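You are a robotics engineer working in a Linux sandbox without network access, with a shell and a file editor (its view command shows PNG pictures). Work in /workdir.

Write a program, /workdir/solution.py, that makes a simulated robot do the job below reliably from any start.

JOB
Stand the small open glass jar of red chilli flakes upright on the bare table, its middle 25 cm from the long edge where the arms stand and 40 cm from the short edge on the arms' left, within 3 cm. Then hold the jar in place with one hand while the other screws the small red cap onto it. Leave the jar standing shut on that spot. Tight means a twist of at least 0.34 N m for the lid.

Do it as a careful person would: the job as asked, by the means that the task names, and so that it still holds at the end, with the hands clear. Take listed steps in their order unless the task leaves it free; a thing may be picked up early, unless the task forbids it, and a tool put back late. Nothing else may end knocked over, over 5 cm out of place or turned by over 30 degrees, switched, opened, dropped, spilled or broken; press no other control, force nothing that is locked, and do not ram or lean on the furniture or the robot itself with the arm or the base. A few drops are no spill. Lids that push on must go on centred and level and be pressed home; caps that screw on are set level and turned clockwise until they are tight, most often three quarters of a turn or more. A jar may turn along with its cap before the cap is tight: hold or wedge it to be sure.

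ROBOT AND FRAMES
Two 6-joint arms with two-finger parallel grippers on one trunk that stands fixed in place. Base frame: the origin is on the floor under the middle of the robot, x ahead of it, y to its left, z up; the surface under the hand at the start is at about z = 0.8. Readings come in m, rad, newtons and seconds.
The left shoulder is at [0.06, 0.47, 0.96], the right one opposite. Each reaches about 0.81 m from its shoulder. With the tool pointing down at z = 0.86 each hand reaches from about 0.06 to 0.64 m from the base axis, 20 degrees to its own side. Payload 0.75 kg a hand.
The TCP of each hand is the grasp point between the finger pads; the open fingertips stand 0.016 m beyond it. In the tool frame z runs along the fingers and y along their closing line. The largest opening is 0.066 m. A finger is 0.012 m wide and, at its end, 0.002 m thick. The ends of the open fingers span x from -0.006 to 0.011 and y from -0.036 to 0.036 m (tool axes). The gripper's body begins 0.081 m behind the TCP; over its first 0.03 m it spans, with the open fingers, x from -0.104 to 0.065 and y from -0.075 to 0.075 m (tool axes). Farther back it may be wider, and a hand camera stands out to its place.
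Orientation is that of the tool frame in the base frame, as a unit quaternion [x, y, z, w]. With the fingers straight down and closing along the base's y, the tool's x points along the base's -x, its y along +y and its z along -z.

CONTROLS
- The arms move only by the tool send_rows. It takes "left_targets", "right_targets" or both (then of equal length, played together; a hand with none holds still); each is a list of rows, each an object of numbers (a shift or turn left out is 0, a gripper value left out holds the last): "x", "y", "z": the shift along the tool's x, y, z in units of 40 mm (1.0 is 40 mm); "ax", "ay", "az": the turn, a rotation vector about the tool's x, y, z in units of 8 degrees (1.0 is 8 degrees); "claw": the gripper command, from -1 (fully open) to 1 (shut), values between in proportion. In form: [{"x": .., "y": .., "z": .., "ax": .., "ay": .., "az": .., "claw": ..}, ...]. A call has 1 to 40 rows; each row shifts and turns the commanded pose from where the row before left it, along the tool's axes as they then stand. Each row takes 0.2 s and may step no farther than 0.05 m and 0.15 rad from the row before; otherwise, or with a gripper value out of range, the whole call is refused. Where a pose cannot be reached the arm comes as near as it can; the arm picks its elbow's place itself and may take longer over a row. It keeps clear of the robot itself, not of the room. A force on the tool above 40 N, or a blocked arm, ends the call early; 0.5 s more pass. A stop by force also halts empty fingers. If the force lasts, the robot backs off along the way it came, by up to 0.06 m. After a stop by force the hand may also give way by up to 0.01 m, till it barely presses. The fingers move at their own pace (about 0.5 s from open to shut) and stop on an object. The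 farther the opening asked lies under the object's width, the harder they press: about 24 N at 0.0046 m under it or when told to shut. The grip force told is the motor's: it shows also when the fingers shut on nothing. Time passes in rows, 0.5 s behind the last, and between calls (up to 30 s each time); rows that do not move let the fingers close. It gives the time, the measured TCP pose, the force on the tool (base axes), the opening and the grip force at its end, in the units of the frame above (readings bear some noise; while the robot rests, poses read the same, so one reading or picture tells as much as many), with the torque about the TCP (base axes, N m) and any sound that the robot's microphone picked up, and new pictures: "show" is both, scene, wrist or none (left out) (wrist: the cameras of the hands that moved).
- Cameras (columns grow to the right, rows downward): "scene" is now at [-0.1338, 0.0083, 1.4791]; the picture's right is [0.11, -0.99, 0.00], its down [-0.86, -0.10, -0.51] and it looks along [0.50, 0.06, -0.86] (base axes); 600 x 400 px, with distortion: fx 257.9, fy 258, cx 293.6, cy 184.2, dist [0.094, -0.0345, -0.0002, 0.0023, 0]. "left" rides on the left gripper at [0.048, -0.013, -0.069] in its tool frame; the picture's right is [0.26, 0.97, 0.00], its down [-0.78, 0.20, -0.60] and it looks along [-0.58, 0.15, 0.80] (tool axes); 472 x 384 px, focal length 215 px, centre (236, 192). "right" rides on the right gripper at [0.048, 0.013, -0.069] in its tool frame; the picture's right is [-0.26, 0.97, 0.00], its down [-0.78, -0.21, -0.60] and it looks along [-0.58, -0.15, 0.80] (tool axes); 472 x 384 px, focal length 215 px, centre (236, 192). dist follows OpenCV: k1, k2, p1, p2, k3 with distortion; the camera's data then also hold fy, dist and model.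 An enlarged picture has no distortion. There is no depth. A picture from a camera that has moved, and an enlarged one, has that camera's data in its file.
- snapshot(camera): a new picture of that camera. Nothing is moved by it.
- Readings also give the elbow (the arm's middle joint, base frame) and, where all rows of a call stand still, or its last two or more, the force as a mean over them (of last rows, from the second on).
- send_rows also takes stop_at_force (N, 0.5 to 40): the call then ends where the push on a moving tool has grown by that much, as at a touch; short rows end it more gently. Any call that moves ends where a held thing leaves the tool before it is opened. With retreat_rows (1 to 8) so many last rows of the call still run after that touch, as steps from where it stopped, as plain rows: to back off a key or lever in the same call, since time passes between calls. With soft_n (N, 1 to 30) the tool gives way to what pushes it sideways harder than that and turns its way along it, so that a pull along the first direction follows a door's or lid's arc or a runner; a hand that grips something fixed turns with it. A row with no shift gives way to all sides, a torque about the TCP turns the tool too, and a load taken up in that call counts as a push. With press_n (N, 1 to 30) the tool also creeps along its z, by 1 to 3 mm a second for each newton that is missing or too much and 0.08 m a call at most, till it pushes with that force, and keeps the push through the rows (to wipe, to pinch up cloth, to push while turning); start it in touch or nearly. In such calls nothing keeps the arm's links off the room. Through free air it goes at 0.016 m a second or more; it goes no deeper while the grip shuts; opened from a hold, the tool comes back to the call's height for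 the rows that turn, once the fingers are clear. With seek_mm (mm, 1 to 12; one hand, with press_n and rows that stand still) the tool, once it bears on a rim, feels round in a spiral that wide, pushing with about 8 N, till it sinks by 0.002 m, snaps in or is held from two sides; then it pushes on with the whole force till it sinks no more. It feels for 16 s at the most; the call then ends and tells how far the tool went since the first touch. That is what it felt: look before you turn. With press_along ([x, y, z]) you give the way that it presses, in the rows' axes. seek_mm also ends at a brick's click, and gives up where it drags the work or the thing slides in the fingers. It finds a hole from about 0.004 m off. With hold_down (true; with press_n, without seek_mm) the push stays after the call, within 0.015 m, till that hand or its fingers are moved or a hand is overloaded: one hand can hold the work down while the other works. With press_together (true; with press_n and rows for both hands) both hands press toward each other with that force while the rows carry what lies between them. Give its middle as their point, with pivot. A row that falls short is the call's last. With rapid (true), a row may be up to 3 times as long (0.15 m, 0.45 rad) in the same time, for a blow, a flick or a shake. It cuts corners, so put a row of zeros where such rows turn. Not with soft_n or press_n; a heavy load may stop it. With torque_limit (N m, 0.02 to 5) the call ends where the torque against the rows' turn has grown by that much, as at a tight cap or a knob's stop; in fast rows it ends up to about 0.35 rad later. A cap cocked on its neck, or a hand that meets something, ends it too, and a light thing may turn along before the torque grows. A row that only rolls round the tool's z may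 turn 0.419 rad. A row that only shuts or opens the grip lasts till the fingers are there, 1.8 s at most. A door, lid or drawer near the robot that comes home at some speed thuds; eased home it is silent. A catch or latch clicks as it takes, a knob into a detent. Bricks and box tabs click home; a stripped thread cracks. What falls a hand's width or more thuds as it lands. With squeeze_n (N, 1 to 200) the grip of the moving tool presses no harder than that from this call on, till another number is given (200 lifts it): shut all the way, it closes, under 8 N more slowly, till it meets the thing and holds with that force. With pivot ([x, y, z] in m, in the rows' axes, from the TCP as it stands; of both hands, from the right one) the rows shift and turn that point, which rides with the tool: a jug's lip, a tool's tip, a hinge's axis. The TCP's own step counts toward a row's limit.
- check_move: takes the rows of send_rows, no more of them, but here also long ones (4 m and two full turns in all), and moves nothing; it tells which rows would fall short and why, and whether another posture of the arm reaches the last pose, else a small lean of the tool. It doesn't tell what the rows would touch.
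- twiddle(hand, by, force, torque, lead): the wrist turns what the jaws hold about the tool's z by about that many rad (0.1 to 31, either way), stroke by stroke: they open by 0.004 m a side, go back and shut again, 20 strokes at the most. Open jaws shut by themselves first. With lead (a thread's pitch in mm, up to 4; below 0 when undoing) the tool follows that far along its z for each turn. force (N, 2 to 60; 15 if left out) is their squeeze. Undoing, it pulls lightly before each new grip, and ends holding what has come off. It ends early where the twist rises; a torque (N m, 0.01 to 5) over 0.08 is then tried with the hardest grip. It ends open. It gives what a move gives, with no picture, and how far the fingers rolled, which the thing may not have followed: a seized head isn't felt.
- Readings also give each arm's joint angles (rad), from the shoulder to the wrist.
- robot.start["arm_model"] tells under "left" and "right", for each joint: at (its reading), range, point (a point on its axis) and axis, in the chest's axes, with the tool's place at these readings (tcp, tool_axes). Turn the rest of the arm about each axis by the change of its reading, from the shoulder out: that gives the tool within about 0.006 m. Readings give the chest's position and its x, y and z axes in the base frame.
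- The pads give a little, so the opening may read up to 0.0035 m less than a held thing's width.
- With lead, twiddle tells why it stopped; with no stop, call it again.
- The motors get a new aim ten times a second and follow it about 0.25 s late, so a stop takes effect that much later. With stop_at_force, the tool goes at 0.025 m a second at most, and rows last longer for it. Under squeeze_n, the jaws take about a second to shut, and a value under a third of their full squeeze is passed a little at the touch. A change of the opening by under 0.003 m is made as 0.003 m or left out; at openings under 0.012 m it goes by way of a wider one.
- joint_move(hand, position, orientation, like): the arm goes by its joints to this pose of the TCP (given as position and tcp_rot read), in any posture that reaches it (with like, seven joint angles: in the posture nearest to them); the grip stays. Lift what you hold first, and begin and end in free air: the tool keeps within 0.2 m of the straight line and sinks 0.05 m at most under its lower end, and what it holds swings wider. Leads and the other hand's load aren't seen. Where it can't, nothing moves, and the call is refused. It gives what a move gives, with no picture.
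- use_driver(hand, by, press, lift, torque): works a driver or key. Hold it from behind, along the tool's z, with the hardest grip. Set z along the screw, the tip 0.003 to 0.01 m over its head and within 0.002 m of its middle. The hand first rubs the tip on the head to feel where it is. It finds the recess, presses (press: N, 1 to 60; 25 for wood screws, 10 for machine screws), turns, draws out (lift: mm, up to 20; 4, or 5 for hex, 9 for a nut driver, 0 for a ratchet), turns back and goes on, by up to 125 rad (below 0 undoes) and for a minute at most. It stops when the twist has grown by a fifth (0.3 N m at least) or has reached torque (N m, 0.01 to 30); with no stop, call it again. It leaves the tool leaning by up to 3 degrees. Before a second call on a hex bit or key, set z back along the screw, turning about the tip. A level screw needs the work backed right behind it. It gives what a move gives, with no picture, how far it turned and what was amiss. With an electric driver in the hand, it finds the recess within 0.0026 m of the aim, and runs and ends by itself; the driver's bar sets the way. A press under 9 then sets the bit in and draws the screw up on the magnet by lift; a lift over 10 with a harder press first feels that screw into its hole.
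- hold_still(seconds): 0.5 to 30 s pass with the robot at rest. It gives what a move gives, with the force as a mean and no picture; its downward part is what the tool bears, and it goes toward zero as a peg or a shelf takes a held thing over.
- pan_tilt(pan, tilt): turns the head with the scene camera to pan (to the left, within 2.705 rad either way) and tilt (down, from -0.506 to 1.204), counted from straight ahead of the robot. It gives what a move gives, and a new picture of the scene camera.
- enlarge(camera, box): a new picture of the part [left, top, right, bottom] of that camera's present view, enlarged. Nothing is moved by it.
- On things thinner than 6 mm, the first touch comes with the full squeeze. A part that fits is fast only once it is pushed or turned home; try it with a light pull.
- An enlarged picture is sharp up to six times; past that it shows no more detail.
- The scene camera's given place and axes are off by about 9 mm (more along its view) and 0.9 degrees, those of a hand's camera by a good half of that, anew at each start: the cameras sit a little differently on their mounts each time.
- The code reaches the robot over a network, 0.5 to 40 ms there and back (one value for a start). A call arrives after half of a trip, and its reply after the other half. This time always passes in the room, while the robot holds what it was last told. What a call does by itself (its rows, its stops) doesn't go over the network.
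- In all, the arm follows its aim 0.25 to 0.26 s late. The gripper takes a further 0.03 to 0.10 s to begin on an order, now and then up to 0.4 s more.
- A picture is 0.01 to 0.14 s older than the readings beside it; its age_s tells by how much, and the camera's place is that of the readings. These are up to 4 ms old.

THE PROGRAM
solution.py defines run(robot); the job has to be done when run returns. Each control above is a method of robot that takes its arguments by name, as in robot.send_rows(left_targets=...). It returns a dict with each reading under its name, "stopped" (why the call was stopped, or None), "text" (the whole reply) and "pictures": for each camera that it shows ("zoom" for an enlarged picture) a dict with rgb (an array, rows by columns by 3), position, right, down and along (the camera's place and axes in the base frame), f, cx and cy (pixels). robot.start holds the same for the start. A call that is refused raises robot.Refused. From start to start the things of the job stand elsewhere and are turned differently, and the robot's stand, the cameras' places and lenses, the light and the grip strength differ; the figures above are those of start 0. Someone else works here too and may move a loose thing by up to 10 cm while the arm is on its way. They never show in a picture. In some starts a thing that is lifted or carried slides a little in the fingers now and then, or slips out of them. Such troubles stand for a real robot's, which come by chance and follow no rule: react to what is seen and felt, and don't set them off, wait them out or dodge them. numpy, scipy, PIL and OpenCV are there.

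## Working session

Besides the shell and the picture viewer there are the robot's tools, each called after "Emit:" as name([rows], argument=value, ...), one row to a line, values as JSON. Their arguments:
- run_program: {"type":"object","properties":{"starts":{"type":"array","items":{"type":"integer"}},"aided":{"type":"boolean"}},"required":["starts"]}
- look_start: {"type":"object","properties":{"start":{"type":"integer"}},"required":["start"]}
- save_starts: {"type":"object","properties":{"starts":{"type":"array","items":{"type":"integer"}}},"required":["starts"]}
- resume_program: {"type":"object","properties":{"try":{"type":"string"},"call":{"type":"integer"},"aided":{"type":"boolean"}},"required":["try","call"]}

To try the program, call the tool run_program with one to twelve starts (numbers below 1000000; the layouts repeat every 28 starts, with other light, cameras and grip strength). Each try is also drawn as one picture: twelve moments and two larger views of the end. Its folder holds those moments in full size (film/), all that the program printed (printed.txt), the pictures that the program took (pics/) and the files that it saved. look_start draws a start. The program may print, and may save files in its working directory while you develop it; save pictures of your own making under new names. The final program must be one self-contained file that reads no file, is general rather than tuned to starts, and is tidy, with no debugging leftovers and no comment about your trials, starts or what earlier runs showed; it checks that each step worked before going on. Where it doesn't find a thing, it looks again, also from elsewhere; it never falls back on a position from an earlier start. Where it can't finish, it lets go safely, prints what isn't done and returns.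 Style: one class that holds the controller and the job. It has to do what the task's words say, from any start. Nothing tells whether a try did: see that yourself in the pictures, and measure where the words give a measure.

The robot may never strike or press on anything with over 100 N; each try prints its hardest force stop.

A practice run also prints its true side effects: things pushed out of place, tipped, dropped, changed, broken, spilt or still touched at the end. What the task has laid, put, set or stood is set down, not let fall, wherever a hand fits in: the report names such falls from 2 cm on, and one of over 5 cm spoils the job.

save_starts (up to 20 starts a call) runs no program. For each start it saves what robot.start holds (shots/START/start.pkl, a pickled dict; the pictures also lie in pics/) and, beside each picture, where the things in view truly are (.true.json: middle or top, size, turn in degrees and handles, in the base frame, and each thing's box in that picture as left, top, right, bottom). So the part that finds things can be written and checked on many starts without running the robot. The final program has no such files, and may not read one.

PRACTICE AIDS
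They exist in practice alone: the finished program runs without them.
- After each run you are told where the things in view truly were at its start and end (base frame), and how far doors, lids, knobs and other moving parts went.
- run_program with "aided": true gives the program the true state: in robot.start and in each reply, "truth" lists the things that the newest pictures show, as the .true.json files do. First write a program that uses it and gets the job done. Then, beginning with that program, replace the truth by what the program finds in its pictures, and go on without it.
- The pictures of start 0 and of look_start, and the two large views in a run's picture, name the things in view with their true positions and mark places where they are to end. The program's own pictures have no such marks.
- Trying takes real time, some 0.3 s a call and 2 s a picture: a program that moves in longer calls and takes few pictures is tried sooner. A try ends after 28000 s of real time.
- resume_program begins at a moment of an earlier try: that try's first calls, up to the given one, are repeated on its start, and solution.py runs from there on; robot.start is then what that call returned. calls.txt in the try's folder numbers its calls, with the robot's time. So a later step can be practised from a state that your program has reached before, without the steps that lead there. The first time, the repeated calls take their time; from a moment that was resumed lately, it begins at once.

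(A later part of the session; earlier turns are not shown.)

```bash
cd /workdir; ls; ls dev runs 2>/dev/null | head -100; wc dev/main.py dev/foot.py; sed -n 1,420p dev/main.py
```

```text
dev
pics
runs
shots
solution.py
start0
dev:
base.py
core.py
fit0.py
foot.py
fric.py
kin.py
ld.py
loc.py
loc0.py
m.png
m0.png
m18.png
m27.png
m9.png
main.py
mk.sh
mont.py
o.png
old
ortho.py
s1.py
s10.py
s11.py
s2.py
s3.py
s4.py
s5.py
s6.py
s7.py
s8.py
s9.py
summ.py
t.py
vis.py

runs:
003_start0
004_start0
004_start1
004_start4
004_start9
005_start3
006_start15
006_start3
007_start1
008_start11
008_start15
008_start22
008_start3
009_start0
010_start0
011_start0
012_start0
013_start0
014_start0
015_start0
016_start10
016_start12
016_start13
016_start14
016_start16
016_start2
016_start4
016_start5
016_start6
016_start7
016_start8
016_start9
017_start14
017_start2
017_start22
018_start22
019_start22
 1003  5761 48792 dev/main.py
   92   333  6314 dev/foot.py
 1095  6094 55106 total
"""Stands a spice jar on a measured spot of the table and screws its cap on.

The right hand moves and holds the jar, the left hand brings and turns the cap. The arms' readings are
a few degrees off, so the hand cameras are first placed on the table's grain to learn those errors.
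"""
from types import SimpleNamespace

import cv2
import numpy as np
from scipy.ndimage import gaussian_filter1d, median_filter
from scipy.spatial.transform import Rotation

HANDS = ("left", "right")
JOINTS = [0, 1, 3, 4, 5, 6]
WAIST, SHOULDER, ELBOW, FOREARM, WRIST, ROLL = range(6)
AHEAD, LEFT, UP = np.eye(3)
QUARTER = np.array([[0, -1], [1, 0]])
REDNESS = np.float32([1, -1.5, 0.5])

TABLE_Z = 0.8
FROM_NEAR_EDGE, FROM_LEFT_EDGE, TOLERANCE = 0.25, 0.40, 0.03
TIGHT = 0.34
OPEN = 0.066
PICK_PITCH, HOLD_PITCH = np.radians([60, 12])
PICK_HEIGHT, HOLD_HEIGHT, CAP_HEIGHT = 0.055, 0.062, 0.0185
HALF_STROKE = 0.75
SEATED, HOME = -0.011, -0.014
BOWL_RADIUS, BOWL_RIM = 0.075, TABLE_Z + 0.068

# Rings of (radius, height) over the middle of the foot span what looks red; a label is (radius, from, to).
CAP = dict(name="cap", hand="left", width=0.039, height=0.018, red_height=0.011, support=0.6, label=None,
           rings=[(0.0195, 0.0), (0.0187, 0.0163), (0.0176, 0.018)])
JAR = dict(name="jar", hand="right", width=0.043, height=0.1, red_height=0.072, support=0.25,
           rings=[(0.018, 0.0025), (0.0208, 0.0043), (0.0208, 0.0715), (0.0188, 0.0726)],
           label=(0.0217, 0.0095, 0.057))

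# How far a thing may be from where it is expected: sideways, in height and in tilt.
STANDING, HELD = (0.01, 0.003, 0.02), (0.005, 0.006, 0.1)

# Points that fill the open gripper, from boxes of x, y and z in mm of the tool frame.
GRIPPER = 1e-3 * np.vstack([
    np.stack(np.meshgrid(*[np.linspace(low, high, 9) for low, high in box]), -1).reshape(-1, 3) for box in (
        ((-8, 14), (-38, 38), (-10, 16)), ((-18, 22), (-48, 48), (-35, -10)), ((-28, 28), (-58, 58), (-75, -35)),
        ((-22, 28), (-76, 76), (-100, -75)), ((38, 63), (-26, 26), (-93, -70)), ((-40, 18), (-22, 22), (-140, -100)),
        ((-20, 20), (-30, 30), (-260, -140)), ((-117, -40), (-22, 22), (-138, -95)))])


# Geometry

def turn(vector):
    return cv2.Rodrigues(np.asarray(vector, float))[0]


def rotvec(R):
    return Rotation.from_matrix(R).as_rotvec()


def unit(v):
    return v / np.linalg.norm(v, axis=-1, keepdims=True)


def frame(R, t):
    T = np.eye(4)
    T[:3, :3], T[:3, 3] = R, t
    return T


def upright(position):
    return frame(np.eye(3), position)


def nudge(x):
    return frame(turn(x[:3]), x[3:6])


def shifted(T, offset):
    return frame(T[:3, :3], T[:3, 3] + offset)


def place(T, points):
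    return points @ T[:3, :3].T + T[:3, 3]


def level(heading):
    return np.array([np.cos(heading), np.sin(heading), 0.0])


def on_table(point):
    return np.array([point[0], point[1], TABLE_Z])


def apart(a, b):
    """Distance between two points as seen from above."""
    return np.hypot(a[0] - b[0], a[1] - b[1])


def tilt(T, axis=UP):
    return np.arccos(min(T[:3, 2] @ axis, 1))


def hand_pose(position, heading, pitch=np.pi / 2):
    """Tool pose with a level closing line, fingers along heading and pitched down."""
    y, z = level(heading + np.pi / 2), np.cos(pitch) * level(heading) - np.sin(pitch) * UP
    return frame(np.stack([np.cross(y, z), y, z], 1), position)


def pose_gap(goal, T):
    return np.r_[goal[:3, 3] - T[:3, 3], rotvec(goal[:3, :3] @ T[:3, :3].T)]


def is_within(gap, limits):
    """Whether a pose gap keeps to limits for the sideways distance, the height and the angle."""
    return np.all(np.array([np.linalg.norm(gap[:2]), abs(gap[2]), np.linalg.norm(gap[3:])]) <= limits)


def jacobian(function, x, step=1e-5):
    y = function(x)
    return y, np.stack([(function(x + step * e) - y) / step for e in np.eye(len(x))], -1)


def clearance(T, centre, radius, top):
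    """Room between the gripper at T and an upright cylinder."""
    points = place(T, GRIPPER)
    return np.maximum(apart(points.T, centre) - radius, points[:, 2] - top).min()


# Pictures

def as_view(picture, pose=None, play=(0.003, 0.001)):
    """A picture with its camera; play is how far that may be turned and shifted from pose."""
    K = np.array([[picture["f"], 0, picture["cx"] - 0.5],
                  [0, picture.get("fy", picture["f"]), picture["cy"] - 0.5], [0, 0, 1]])
    if pose is None:
        axes = np.stack([picture["right"], picture["down"], picture["along"]], 1)
        pose = frame(Rotation.from_matrix(axes).as_matrix(), picture["position"])
    return SimpleNamespace(rgb=picture["rgb"].astype(np.float32), K=K, pose=pose, play=play)


def project(K, pose, points):
    p = (points - pose[:3, 3]) @ pose[:3, :3] @ K.T
    return p[..., :2] / np.maximum(p[..., 2:], 1e-3)


def rays(K, pose, pixels):
    return np.concatenate([pixels, np.ones_like(pixels[..., :1])], -1) @ np.linalg.inv(K).T @ pose[:3, :3].T


def on_level(K, pose, pixels, z=TABLE_Z):
    d = rays(K, pose, pixels)
    return pose[:3, 3] + d * (z - pose[2, 3]) / np.minimum(d[..., 2:], -1e-3)


def sample(image, pixels):
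    pixels = np.clip(pixels, -1e4, 1e4).astype(np.float32)
    return cv2.remap(image, pixels[..., 0], pixels[..., 1], cv2.INTER_LINEAR)


def grain(rgb):
    """Band-passed brightness and warmth: the wood's pattern without the lighting."""
    g = np.log(rgb + 8)
    g = np.stack([g.mean(-1), g[..., 0] - g[..., 2]], -1)
    return cv2.GaussianBlur(g, (0, 0), 1.2) - cv2.GaussianBlur(g, (0, 0), 7)


def match_grain(seen, view, table, search, half=16):
    """Pairs patches of a hand picture with the table mosaic: pixels, mosaic pixels, weights."""
    h, w = seen.shape[:2]
    grid = np.stack(np.meshgrid(np.arange(w), np.arange(h)), -1)
    expected = sample(table.rgb, project(table.K, table.pose, on_level(view.K, view.pose, grid)))
    usable = (expected.min(-1) > 0) & (unit(rays(view.K, view.pose, grid))[..., 2] < -0.15)
    usable = cv2.erode(usable.astype(np.uint8), np.ones((2 * half + 5,) * 2, np.uint8))
    expected = cv2.copyMakeBorder(np.clip(grain(expected), -0.15, 0.15), *[search] * 4, cv2.BORDER_CONSTANT)
    found = []
    for y in range(half, h - half, half):
        for x in range(half, w - half, half):
            patch = seen[y - half:y + half + 1, x - half:x + half + 1]
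            if not usable[y, x] or not 0.006 < patch[..., 0].std() < 0.09:
                continue
            window = expected[y - half:y + half + 1 + 2 * search, x - half:x + half + 1 + 2 * search]
            score = cv2.matchTemplate(window, np.clip(patch, -0.15, 0.15), cv2.TM_CCOEFF_NORMED)
            _, best, _, (i, j) = cv2.minMaxLoc(score)
            if best < 0.5 or min(i, j) == 0 or max(i, j) == 2 * search:
                continue
            n = score[j - 1:j + 2, i - 1:i + 2]
            slope = np.array([n[1, 2] - n[1, 0], n[2, 1] - n[0, 1]]) / 2
            skew = (n[2, 2] + n[0, 0] - n[0, 2] - n[2, 0]) / 4
            bend = -np.array([[n[1, 2] + n[1, 0] - 2 * best, skew], [skew, n[2, 1] + n[0, 1] - 2 * best]])
            sharp, axes = np.linalg.eigh(bend)
            if sharp[0] > 1e-4:
                peak = np.array([x + i, y + j]) - search + np.clip(np.linalg.solve(bend, slope), -1, 1)
                found.append([x, y, *peak, *((axes * np.sqrt(sharp / sharp[1])) @ axes.T).ravel()])
    found = np.array(found).reshape(-1, 8)
    source = project(table.K, table.pose, on_level(view.K, view.pose, found[:, 2:4]))
    return found[:, :2], source, found[:, 4:].reshape(-1, 2, 2)


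def register(view, table, search):
    """Lays a hand picture on the table mosaic; gives the pairs that agree, or None."""
    seen, start, x = grain(view.rgb), view.pose, np.zeros(6)
    prior = np.diag([0.1 ** -2] * 3 + [0.03 ** -2] * 3)
    random = np.random.default_rng(0)

    def miss(x):
        return np.einsum("nij,nj->ni", weights, project(view.K, start @ nudge(x), points) - pixels)

    for reach, spread in ((search, 3.0), (8, 1.2), (3, 0.6)):
        pixels, source, weights = match_grain(seen, SimpleNamespace(K=view.K, pose=start @ nudge(x)), table, reach)
        if len(pixels) < 12:
            return None
        points = on_level(table.K, table.pose, source)
        if reach == search:
            r, J = jacobian(miss, x)
            guesses = []
            for _ in range(400):
                k = random.choice(len(r), 3, replace=False)
                A = J[k].reshape(-1, 6)
                guesses.append(-np.linalg.solve(A.T @ A + 4 * prior, A.T @ r[k].ravel()))
            x = max(guesses, key=lambda g: np.exp(-((r + J @ g) ** 2).sum(1) / 18).sum())
        for _ in range(6):
            r, J = jacobian(miss, x)
            w = (spread / (spread ** 2 + (r ** 2).sum(1))) ** 2
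            x = x - np.linalg.solve(np.einsum("n,nij,nik->jk", w, J, J) + prior,
                                    np.einsum("n,nij,ni->j", w, J, r) + prior @ x)
    good = np.linalg.norm(miss(x), axis=1) < 0.8
    if good.sum() < 25 or good.mean() < 0.6:
        return None
    keep = np.flatnonzero(good)[np.linspace(0, good.sum() - 1, min(80, good.sum())).astype(int)]
    return pixels[keep], source[keep], weights[keep]


def straight_steps(table, inward, offsets, stations):
    """Brightness steps over parallel lines on the table's level, at the slant that shows them sharpest.

    Gives each line's step, and the lines as a point on each and their common normal.
    """
    along, best = np.cross(UP, inward), None
    middles = offsets[:, None] * inward + stations.mean() * along + TABLE_Z * UP
    for slant in np.arange(-0.08, 0.081, 0.004):
        points = middles[:, None] + (stations - stations.mean())[:, None] * (along + slant * inward)
        light = cv2.blur(np.log(sample(table.rgb, project(table.K, table.pose, points)).mean(-1) + 8), (5, 1))
        sharpness = (np.median(np.abs(light[2:] - light[:-2]), axis=1) ** 2).sum()
        if best is None or sharpness > best[0]:
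            best = sharpness, light, slant
    light = median_filter(best[1], (11, 1))
    return np.median(light[4:] - light[:-4], axis=1), middles[2:-2], unit(inward - best[2] * along)


def find_goal(table):
    """The spot that the job names, measured from the table's edges; None if they don't show."""
    steps, points, near_normal = straight_steps(table, AHEAD, np.arange(0.12, 0.42, 0.001),
                                                np.arange(-0.3, 0.4, 0.002))
    # The near edge has the front of the board under it, which ends in a second step; seams have none.
    paired = [steps[k] * np.abs(steps[k - 25:k - 12]).max() for k in range(25, len(steps))]
    near = points[25 + np.argmax(paired)]
    steps, points, left_normal = straight_steps(table, -LEFT, np.arange(-0.68, -0.3, 0.001),
                                                near[0] + np.arange(0.03, 0.27, 0.002))
    left = points[np.argmax(np.abs(steps))]
    if max(paired) < 0.008 or np.abs(steps).max() < 0.025:
        return None
    return np.linalg.solve([near_normal, left_normal, UP],
                           [near @ near_normal + FROM_NEAR_EDGE, left @ left_normal + FROM_LEFT_EDGE, TABLE_Z])


def find_bowl(view, step=0.002):
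    """The middle of the pale bowl, or None."""
    grid = np.stack(np.meshgrid(np.arange(0.15, 0.72, step), np.arange(-0.55, 0.45, step), BOWL_RIM), -1)[:, :, 0]
    pale = np.log(sample(view.rgb, project(view.K, view.pose, grid)).min(-1) + 8)
    radius = np.hypot(*np.meshgrid(*[np.arange(-46, 47) * step] * 2)) - BOWL_RADIUS
    inner, outer = (np.abs(radius - middle) < 0.004 for middle in (-0.005, 0.006))
    score = cv2.filter2D(pale, -1, inner / inner.sum() - outer / outer.sum())
    return on_table(grid[np.unravel_index(score.argmax(), score.shape)]) if score.max() > 0.45 else None


def red_places(view, thing):
    """Where the thing would stand, for each red patch of about its size."""
    red = (view.rgb @ REDNESS > 0.3 * (view.rgb[..., 0] + 20)).astype(np.uint8)
    _, _, stats, middles = cv2.connectedComponentsWithStats(cv2.morphologyEx(red, cv2.MORPH_OPEN, np.ones((3, 3))))
    points = on_level(view.K, view.pose, middles[1:], TABLE_Z + thing.red_height)
    areas = stats[1:, cv2.CC_STAT_AREA] * ((points - view.pose[:3, 3]) @ view.pose[:3, 2] / view.K[0, 0]) ** 2
    return [on_table(p) for p, area in zip(points, areas) if 4e-4 < area < 3.5e-3 and np.hypot(*p[:2]) < 0.85]


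def ring(radius, height, count=72):
    angle = np.arange(count) * 2 * np.pi / count
    return np.stack([radius * np.cos(angle), radius * np.sin(angle), np.full(count, height)], 1)


def silhouette(rings, pose, view, count=90):
    """Evenly spaced points on the outline of a stack of rings, and its outward directions in the picture."""
    points = np.vstack([ring(*r) for r in rings])
    pixels = project(view.K, view.pose, place(pose, points))
    hull = cv2.convexHull(pixels.astype(np.float32), returnPoints=False).ravel()
    hull = np.r_[hull, hull[0]]
    steps = np.diff(pixels[hull], axis=0)
    along = np.r_[0, np.cumsum(np.linalg.norm(steps, axis=1))]
    at = (np.arange(count) + 0.5) * along[-1] / count
    normals = unit(steps[np.searchsorted(along, at) - 1] @ QUARTER)
    return np.stack([np.interp(at, along, c) for c in points[hull].T], 1), normals


def outline(thing, pose, view):
    """Points at which the thing's red or its label's white ends, the directions outward, and which are white."""
    points, normals = silhouette(thing.rings, pose, view)
    if not thing.label:
        return points, normals, np.zeros(len(points), bool)
    radius, low, high = thing.label
    eye = place(np.linalg.inv(pose), view.pose[:3, 3])
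    sight = points - eye
    a, b = (sight[:, :2] ** 2).sum(1), sight[:, :2] @ eye[:2]
    entry = eye[2] + sight[:, 2] * (-b - np.sqrt(np.maximum(b * b - a * (eye[:2] @ eye[:2] - radius ** 2), 0))) / a
    bare = (entry < low - 0.002) | (entry > high + 0.002)
    parts = [(points[bare], normals[bare])]
    for height, inward in ((low, UP), (high, -UP)):
        edge = ring(radius, height)
        edge = edge[(unit(eye - edge)[:, :2] * edge[:, :2]).sum(1) > 0.25 * radius]
        here, onward, inside = (project(view.K, view.pose, place(pose, edge + 1e-3 * d))
                                for d in (0, np.cross(UP, edge), inward))
        across = unit(onward - here) @ QUARTER
        parts.append((edge, across * np.sign((across * (inside - here)).sum(1))[:, None]))
    points, normals = silhouette([(radius, low), (radius, high)], pose, view)
    sides = (points[:, 2] > low + 0.002) & (points[:, 2] < high - 0.002)
    points, normals = map(np.vstack, zip(*parts, (points[sides], normals[sides])))
    return points, normals, np.arange(len(points)) >= len(points) - sides.sum()


def find_edges(view, world, normals, white, reach):
    """Where the colour ends near these points: pixels, which of them are sound, and metres per pixel."""
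    scale = np.linalg.norm(world.mean(0) - view.pose[:3, 3]) / view.K[0, 0]
    pace = max(0.5, 0.00015 / scale)
    span = int(reach / scale / pace) + 7
    steps = np.arange(-span, span + 1) * pace
    pixels = project(view.K, view.pose, world)
    sideways = (normals @ QUARTER)[:, None] * np.array([-2, 0, 2])[:, None] * pace
    grid = pixels[:, None, None] + normals[:, None, None] * steps[:, None, None] + sideways[:, None]
    colours = sample(view.rgb, grid.reshape(len(world), -1, 2)).reshape(len(world), -1, 3, 3).mean(2)
    strength = np.where(white[:, None], colours[..., 2], colours @ REDNESS)
    drop = -gaussian_filter1d(strength, 1.6, axis=1, order=1)
    k = 5 + np.argmax((drop / (1 + (steps * scale / reach) ** 2))[:, 5:-5], axis=1)
    rows = np.arange(len(k))
    before, peak, after = (drop[rows, k + d] for d in (-1, 0, 1))
    shift = np.clip(0.5 * (before - after) / np.minimum(before - 2 * peak + after, -1e-6), -1, 1)
    found = pixels + normals * (steps[k] + shift * pace)[:, None]
    inner, outer = strength[rows, k - 4], strength[rows, k + 4]
    sound = (inner > np.where(white, 0.7, 0.27) * (colours[rows, k - 4, 0] + 20)) & (outer < 0.65 * inner)
    return found, sound & (found > 3).all(1) & (found < np.array(view.rgb.shape[1::-1]) - 4).all(1), scale


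def fit(views, guesses, reach=0.008):
    """Refines guesses of (thing, pose, spread) on the outlines in all views at once.

    Gives the poses, and for each the largest share of its outline that a view shows where it should be.
    """
    things, starts, spreads = zip(*guesses)
    n, middle = 5 * len(things), upright(place(starts[0], things[0].height * UP))
    spreads = [np.array(s)[[0, 0, 1, 2, 2]] for s in spreads] + [np.repeat(v.play, 3) for v in views]
    prior, x = np.diag(np.concatenate(spreads) ** -2), np.zeros(n + 6 * len(views))

    def poses(x):
        cameras = [middle @ nudge(d) @ np.linalg.inv(middle) @ v.pose for v, d in zip(views, x[n:].reshape(-1, 6))]
        return cameras, [frame(T[:3, :3] @ turn([d[3], d[4], 0]), T[:3, 3] + d[:3])
                         for T, d in zip(starts, x[:n].reshape(-1, 5))]

    def misses(x):
        cameras, bodies = poses(x)
        return [((project(views[j].K, cameras[j], place(bodies[i], points)) - found) * normals).sum(1)
                for i, j, points, normals, found, _ in edges]

    for span in (reach, reach, reach / 2, 0.002, 0.001, 0.001):
        edges, (cameras, bodies) = [], poses(x)
        for j, view in enumerate(views):
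            view = SimpleNamespace(rgb=view.rgb, K=view.K, pose=cameras[j])
            for i, thing in enumerate(things):
                points, normals, white = outline(thing, bodies[i], view)
                found, sound, scale = find_edges(view, place(bodies[i], points), normals, white, span)
                edges.append((i, j, points[sound], normals[sound] * scale, found[sound], len(points)))
        r0, J = jacobian(lambda x: np.concatenate(misses(x)), x)
        x0, width = x, 0.4 * span
        for _ in range(8):
            r = r0 + J @ (x - x0)
            w = (width / (width ** 2 + r ** 2)) ** 2 / 2
            x = x - np.linalg.solve(J.T @ (J * w[:, None]) + prior, J.T @ (w * r) + prior @ x)
    shares = [np.sum(np.abs(r) < 0.0006) / e[5] for e, r in zip(edges, misses(x))]
    return poses(x)[1], np.reshape(shares, (len(views), -1)).max(0)


def locate(view, thing, starts, spread):
    """The pose, refined from the best of these starts, at which a view shows the thing; None if it doesn't."""
    best, pose = thing.support, None
    for start in starts:
        for _ in range(2):
            (start,), (share,) = fit([view], [(thing, start, spread)])
        if share > best:
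            best, pose = share, start
    return pose


class JarCapper:
    """The arms' controller and the job. A step that finds something amiss raises RuntimeError."""

    def __init__(self, robot):
        self.robot = robot
        self.state = robot.start
        self.chest = frame(np.array(robot.start["chest axes"]).T, robot.start["chest position"])
        self.model = {h: {k: np.array(v, float) for k, v in robot.start["arm_model"][h].items()} for h in HANDS}
        self.shoulder = {h: place(self.chest, self.model[h]["point"][1]) for h in HANDS}
        self.aim = {h: self.joints(h) for h in HANDS}
        self.lag = {h: np.array([[-3, -30, -15, -3, -6, -7], [3, 2, 8, 3, 6, 7]]) * 1e-3 for h in HANDS}
        self.mount = {h: np.linalg.inv(self.forward(h, self.aim[h])) @ as_view(robot.start["pictures"][h]).pose
                      for h in HANDS}
        self.errors = np.zeros(31)
        self.sightings = []
        self.lens = self.table = self.goal = self.spot = self.bowl = None
        self.cap = SimpleNamespace(**CAP, pose=None, grasp=None)
        self.jar = SimpleNamespace(**JAR, pose=None, grasp=None)
        self.things = {"left": self.cap, "right": self.jar}
        self.standing = self.seated = self.tight = False

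    def call(self, control, **arguments):
        try:
            reply = getattr(self.robot, control)(**arguments)
```

```bash
cd /workdir; sed -n 420,740p dev/main.py
```

```text
            reply = getattr(self.robot, control)(**arguments)
        except self.robot.Refused as refusal:
            raise RuntimeError(f"{control} was refused: {refusal}") from None
        if "left_position" in reply:
            self.state = reply
        return reply

    # Kinematics

    def forward(self, hand, q, with_jacobian=False):
        """Tool pose as the motors would read it at these joint angles."""
        m, T, lines = self.model[hand], self.chest, []
        for i, angle in zip(JOINTS, q):
            axis, point = unit(m["axis"][i]), m["point"][i]
            lines.append((T[:3, :3] @ axis, place(T, point)))
            R = turn(axis * (angle - m["at"][i]))
            T = T @ frame(R, point - R @ point)
        U, _, V = np.linalg.svd(m["tool_axes"].T)
        T = T @ frame(U @ V, m["tcp"])
        if not with_jacobian:
            return T
        axes, points = np.array(lines).transpose(1, 0, 2)
        return T, np.hstack([np.cross(axes, T[:3, 3] - points), axes]).T

    def joints(self, hand):
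        """Joint readings, sharpened by the finer reading of the tool's position."""
        q = np.array(self.state[hand + "_joint angles"])[JOINTS]
        T, J = self.forward(hand, q, True)
        J = J[:3]
        return q + J.T @ np.linalg.solve(J @ J.T + 0.04 * np.eye(3), self.state[hand + "_position"] - T[:3, 3])

    def arm_errors(self, hand, errors=None):
        """An arm's joint offsets, the error of its camera's mount, and that of the table's height."""
        errors = self.errors if errors is None else errors
        start = 7 + 12 * HANDS.index(hand)
        return errors[start:start + 6], errors[start + 6:start + 12], errors[6]

    def tool(self, hand, q=None, errors=None):
        """True tool pose at these joint readings."""
        offsets, _, height = self.arm_errors(hand, errors)
        return shifted(self.forward(hand, (self.joints(hand) if q is None else q) + offsets), height * UP)

    def camera(self, hand, q=None, errors=None):
        return self.tool(hand, q, errors) @ self.mount[hand] @ nudge(self.arm_errors(hand, errors)[1])

    def scene_camera(self, errors=None):
        return self.lens.pose @ nudge((self.errors if errors is None else errors)[:6])

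    def bearing(self, hand, point):
        return np.arctan2(*(point - self.shoulder[hand])[1::-1])

    def solve(self, hand, goal, flat=False):
        """Joint readings that truly put the tool at goal; flat keeps the forearm unrolled and frees the heading."""
        offsets, _, height = self.arm_errors(hand)
        low, high = self.model[hand]["range"][JOINTS].T + [[0.03], [-0.03]]
        low[ELBOW] = 0.36
        q, weight = np.clip(self.joints(hand), low, high), np.array([1, 1, 1, 0.3, 0.3, 0.3])
        if flat:
            q[FOREARM], weight[5] = 0, 0
        elif goal[2, 2] < -0.9:
            q[FOREARM], q[WRIST] = 0, 1.5
        for _ in range(60):
            T, J = self.forward(hand, q + offsets, True)
            if flat:
                J[:, FOREARM] = 0
            J, gap = J * weight[:, None], pose_gap(shifted(goal, -height * UP), T) * weight
            step = np.linalg.solve(J.T @ J + (1e-6 + 0.1 * gap @ gap) * np.eye(6), J.T @ gap)
            q = np.clip(q + step, low, high)
            if np.abs(step).max() < 1e-5:
                break
        return q

    # Motion

    def send(self, hand, aim, pace, **options):
        """Moves the joints' aim along a straight line in joint space; False if the arm was stopped."""
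        last, end = self.forward(hand, self.aim[hand]), self.forward(hand, aim)
        gap = pose_gap(end, last)
        count = int(np.ceil(max(np.linalg.norm(gap[:3]) / pace, np.abs(aim - self.aim[hand]).max() / 0.12,
                                np.linalg.norm(gap[3:]) / 0.12, 1)))
        path = np.linspace(self.aim[hand], aim, min(count, 40) + 1)
        if np.abs(path[:, WRIST]).min() < 0.12:
            reply = self.call("joint_move", hand=hand, position=end[:3, 3].tolist(), like=np.insert(aim, 2, 0).tolist(),
                              orientation=Rotation.from_matrix(end[:3, :3]).as_quat().tolist())
        else:
            rows = []
            for pose in (self.forward(hand, q) for q in path[1:]):
                step, last = np.linalg.inv(last) @ pose, pose
                values = np.r_[step[:3, 3] / 0.04, rotvec(step[:3, :3]) / np.radians(8)]
                rows.append(dict(zip(("x", "y", "z", "ax", "ay", "az"), map(float, values))))
            reply = self.call("send_rows", **{hand + "_targets": rows}, **options)
        arrived = not reply["stopped"] and "out of reach" not in reply["text"]
        self.aim[hand] = aim if arrived else self.joints(hand)
        return arrived

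    def drive(self, hand, target, pace=0.02, touching=False, **options):
        """Takes the joints to target, aiming past it by what friction and sag hold back in free air."""
        start, lag = self.joints(hand), self.lag[hand]
        wanted = target - start
        active, side = np.abs(wanted) > [0.001, 0.003, 0.003, 0.002, 0.002, 0.004], (wanted > 0).astype(int)
        aim = np.where(active, target + lag[side, range(6)], self.aim[hand])
        arrived = self.send(hand, aim, pace, **options)
        self.check_grasp(self.things[hand])
        if arrived and not touching:
            now = self.joints(hand)
            for j in np.flatnonzero(active):
                if (now[j] - start[j]) * np.sign(wanted[j]) > 0.004:
                    lag[side[j], j] += 0.7 * (aim[j] - now[j] - lag[side[j], j])
                else:
                    lag[side[j], j] += np.clip(target[j] - now[j], -0.006, 0.006)
            np.clip(lag, [-0.01, -0.065, -0.04, -0.01, -0.015, -0.02], [0.01, 0.02, 0.03, 0.01, 0.015, 0.02], out=lag)
        return arrived

    def go(self, hand, goal, pace=0.02, within=None, touching=False):
        """Moves the true tool to goal and, given limits, settles it within them."""
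        flat, stops = hand == "right" and goal[2, 2] > -0.97, 0
        for _ in range(7):
            target = self.solve(hand, goal, flat)
            if not self.drive(hand, target, pace, touching):
                stops += 1
                if stops == 3:
                    raise RuntimeError(f"the {hand} arm is held up")
            elif within is None or is_within(pose_gap(self.tool(hand, target), self.tool(hand)), within):
                return

    def ease_cap(self, shift, touching=False):
        """A small shift of the held cap by the fewest joints, which is the most exact."""
        q = self.joints("left")
        _, J = jacobian(lambda q: place(self.tool("left", q), self.cap.grasp[:3, 3]), q)
        if shift[:2].any():
            q[[WAIST, WRIST]] += np.linalg.solve(J[:2, [WAIST, WRIST]], shift[:2])
        q[SHOULDER] += shift[2] / J[2, SHOULDER]
        self.drive("left", q, 0.004, touching)

    def grip(self, hand, gap):
        """Opens or shuts the fingers to gap; gives the opening that they come to."""
        self.things[hand].grasp = None
        self.call("send_rows", **{hand + "_targets": [{"claw": float(np.clip(1 - 2 * gap / OPEN, -1, 1))}]})
        return self.state[hand + "_finger_gap"]

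    def check_grasp(self, thing):
        if thing.grasp is not None and self.state[thing.hand + "_finger_gap"] < 0.025:
            thing.grasp = None
            raise RuntimeError(f"the {thing.name} slipped out of the fingers")

    def withdraw(self, hand):
        """Opens the hand, lifts it clear and parks it out of the scene camera's way."""
        park = hand_pose([0.33, 0.94 * self.shoulder[hand][1], 1.14], 0)
        if self.state[hand + "_finger_gap"] < OPEN - 0.004:
            self.grip(hand, OPEN)
        T = self.tool(hand)
        if T[2, 3] < 0.935:
            self.go(hand, shifted(T, (0.945 - T[2, 3]) * UP), 0.01)
        if T[2, 3] < 0.98:
            self.go(hand, shifted(T, (1.0 - T[2, 3]) * UP - 0.05 * level(self.bearing(hand, T[:3, 3]))))
        if apart(T[:3, 3], park[:3, 3]) > 0.03:
            self.go(hand, park, 0.035)

    # Seeing

    def zoom(self, centre, power):
        """Enlarged scene picture around a point."""
        seen = place(np.linalg.inv(self.scene_camera()), centre)
        pixel = cv2.projectPoints(seen[None], np.zeros(3), np.zeros(3), self.lens.K, self.lens.dist)[0].ravel()
        whole = np.array(self.lens.rgb.shape[1::-1])
        corner = np.clip(pixel - whole / power / 2, 0, whole - whole / power)
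        box = [int(c) for c in np.r_[corner, corner + whole / power]]
        return as_view(self.call("enlarge", camera="scene", box=box)["pictures"]["zoom"], self.scene_camera())

    def survey(self):
        """Builds a sharp mosaic of the near part of the table."""
        self.call("pan_tilt", pan=0.15, tilt=0.88)
        picture = self.call("snapshot", camera="scene")["pictures"]["scene"]
        self.lens = as_view(picture)
        self.lens.dist = np.array(picture["dist"], float)
        K = np.array([[1000.0, 0, 900], [0, 1000, 400], [0, 0, 1]])
        total, weight = np.zeros((900, 1800, 3), np.float32), np.zeros((900, 1800, 1), np.float32)
        for x in (0.62, 0.28):
            for y in (0.44, 0.08, -0.28):
                tile = self.zoom(np.array([x, y, TABLE_Z]), 3.6)
                ramp = np.minimum.outer(*[np.minimum(np.arange(n), np.arange(n)[::-1]) for n in tile.rgb.shape[:2]])
                warp = (K @ np.linalg.inv(tile.K))[:2]
                ramp = cv2.warpAffine(ramp.clip(0, 30).astype(np.float32), warp, (1800, 900))[..., None]
                total += cv2.warpAffine(tile.rgb, warp, (1800, 900), flags=cv2.INTER_CUBIC) * ramp
                weight += ramp
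        rgb = np.maximum(total / np.maximum(weight, 1e-6), 1) * (weight > 0)
        self.table = SimpleNamespace(rgb=rgb, K=K, pose=self.scene_camera())

    def hand_views(self, *hands):
        pictures = self.call("send_rows", **{h + "_targets": [{}] for h in hands}, show="wrist")["pictures"]
        return [as_view(pictures[h], self.camera(h), (0.01, 0.002)) for h in hands]

    def count_sightings(self, hand):
        return sum(s.hand == hand for s in self.sightings)

    def look(self, hand):
        """A picture from the hand, which also betters the arm's model where enough of the table shows."""
        view, = self.hand_views(hand)
        pairs = register(view, self.table, 60 if self.count_sightings(hand) < 2 else 24)
        if pairs:
            self.sightings.append(SimpleNamespace(hand=hand, q=self.joints(hand), K=view.K, play=np.zeros(6),
                                                  pairs=pairs))
            self.calibrate()
            view.pose = self.camera(hand)
        return view

    def calibrate(self):
        """Fits joint offsets, camera mounts and the scene camera's pose to all sightings."""
        arm = [0.06] * 6 + [0.007] * 3 + [0.004] * 3
        prior = np.diag(np.array([0.012] * 3 + [0.008] * 3 + [0.004] + arm * 2) ** -2)
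        play = np.diag(np.array([0.002, 0.002, 0.003, 0.004, 0.004, 0.008]) ** -2)

        def miss(x):
            errors = self.errors.copy()
            errors[used] = x
            pixels, source, weights = s.pairs
            points = on_level(self.table.K, self.scene_camera(errors), source)
            seen = project(s.K, self.camera(s.hand, s.q + s.play, errors), points)
            return np.einsum("nij,nj->ni", weights, seen - pixels).ravel() / 0.4

        for _ in range(6):
            A, b, parts = prior.copy(), prior @ self.errors, []
            for s in self.sightings:
                used = np.r_[0:7, 7 + 12 * HANDS.index(s.hand) + np.arange(12)]
                r, J = jacobian(miss, self.errors[used])
                P = J[:, 7:13]
                solved = np.linalg.solve(P.T @ P + play, np.c_[P.T @ J, P.T @ r + play @ s.play])
                A[np.ix_(used, used)] += J.T @ J - J.T @ P @ solved[:, :-1]
                b[used] += J.T @ r - J.T @ P @ solved[:, -1]
                parts.append((s, used, solved))
            step = -np.linalg.solve(A, b)
            self.errors = self.errors + step
            for s, used, solved in parts:
                s.play = s.play - solved[:, -1] - solved[:, :-1] @ step[used]
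            if np.abs(step).max() < 5e-4:
                break
        self.table.pose = self.scene_camera()

    def learn_arm(self, hand, poses):
        """Looks at the table from these poses (x, y, z, heading, pitch) till three looks are placed."""
        for *position, heading, pitch in poses:
            if self.count_sightings(hand) < 3:
                self.go(hand, hand_pose(position, heading, np.radians(pitch)), 0.035)
                self.look(hand)
        self.withdraw(hand)
        if self.count_sightings(hand) < 2:
            raise RuntimeError(f"the {hand} camera doesn't make out the table")

    def search(self, thing):
        """Finds a standing thing, and the bowl, with the scene camera or else from the hands."""
        for centre in ([0.4, -0.03], [0.45, 0.3], [0.45, -0.3]):
            wide = self.zoom(on_table(centre), 1.8)
            bowl = find_bowl(wide)
            self.bowl = self.bowl if bowl is None else bowl
            for foot in sorted(red_places(wide, thing), key=lambda p: p[0])[:4]:
                thing.pose = locate(self.zoom(foot + thing.height / 2 * UP, 6), thing, [upright(foot)], STANDING)
                if thing.pose is not None:
                    return
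        for hand in (h for h in HANDS if self.things[h].grasp is None):
            for x, y in ((0.32, 0.25), (0.5, 0.25), (0.5, 0.05), (0.32, 0.0)):
                self.go(hand, hand_pose([x, y * np.sign(self.shoulder[hand][1]), 1.05], 0, np.radians(70)), 0.035)
                view = self.look(hand)
                thing.pose = locate(view, thing, map(upright, red_places(view, thing)), STANDING)
                if thing.pose is not None:
                    break
            self.withdraw(hand)
            if thing.pose is not None:
                return
        raise RuntimeError(f"the {thing.name} is nowhere to be seen")

    def confirm(self, thing, view, limit=0.015):
        """Measures a standing thing anew, which has to be about where it was."""
        pose = locate(view, thing, [thing.pose], STANDING)
        if pose is None or apart(pose[:3, 3], thing.pose[:3, 3]) > limit:
            raise RuntimeError(f"the {thing.name} isn't where it was")
        thing.pose = pose

    def check_hold(self, thing):
        """Measures how a thing sits in the fingers, where it may have slid down."""
        view, = self.hand_views(thing.hand)
        self.check_grasp(thing)
        tool = self.tool(thing.hand)
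        pose = locate(view, thing, [shifted(tool @ thing.grasp, -slide * UP) for slide in (0, 0.008, 0.016, 0.024)],
                      HELD)
        if pose is None:
            raise RuntimeError(f"the {thing.name} doesn't sit right in the fingers")
        thing.pose, thing.grasp = pose, np.linalg.inv(tool) @ pose

    def gauge(self):
        """Where the cap's foot is from the middle of the jar's rim, by all three cameras."""
        cap, jar = self.cap, self.jar
        views = self.hand_views(*HANDS) + [self.zoom(place(jar.pose, 0.07 * UP), 6)]
        self.check_grasp(cap)
        start = cap.pose if cap.grasp is None else self.tool("left") @ cap.grasp
        jar_start = self.tool("right") @ jar.grasp
        for _ in range(2):
            (jar_start, start), shares = fit(views, [(jar, jar_start, (0.005, 0.002, 0.02)), (cap, start, HELD)])
        if shares[0] < jar.support or shares[1] < cap.support:
            raise RuntimeError("the cap isn't seen over the jar")
        jar.pose, cap.pose = jar_start, start
        if cap.grasp is not None:
            cap.grasp = np.linalg.inv(self.tool("left")) @ cap.pose
        return cap.pose[:3, 3] - place(jar.pose, jar.height * UP)

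    # Handling

    def room(self, T, *things):
        """Clearance of the gripper at T from the bowl and from these standing things."""
        cylinders = [(t.pose[:3, 3], t.width / 2, t.pose[2, 3] + t.height) for t in things if t.pose is not None]
        if self.bowl is not None:
            cylinders.append((self.bowl, BOWL_RADIUS, BOWL_RIM))
        return min([clearance(T, *c) for c in cylinders], default=1.0)

    def jar_pose(self, foot, height, pitch):
        return hand_pose(foot + height * UP, self.bearing("right", foot), pitch)

    def close_in(self, thing, grasp_pose, offsets, within):
        """Comes up to a standing thing by way of offsets from its grasp pose, looking at each, and grips it."""
        hand = thing.hand
        for offset in offsets:
            self.go(hand, shifted(grasp_pose(), offset), within=(0.004, 0.006, 0.03))
```

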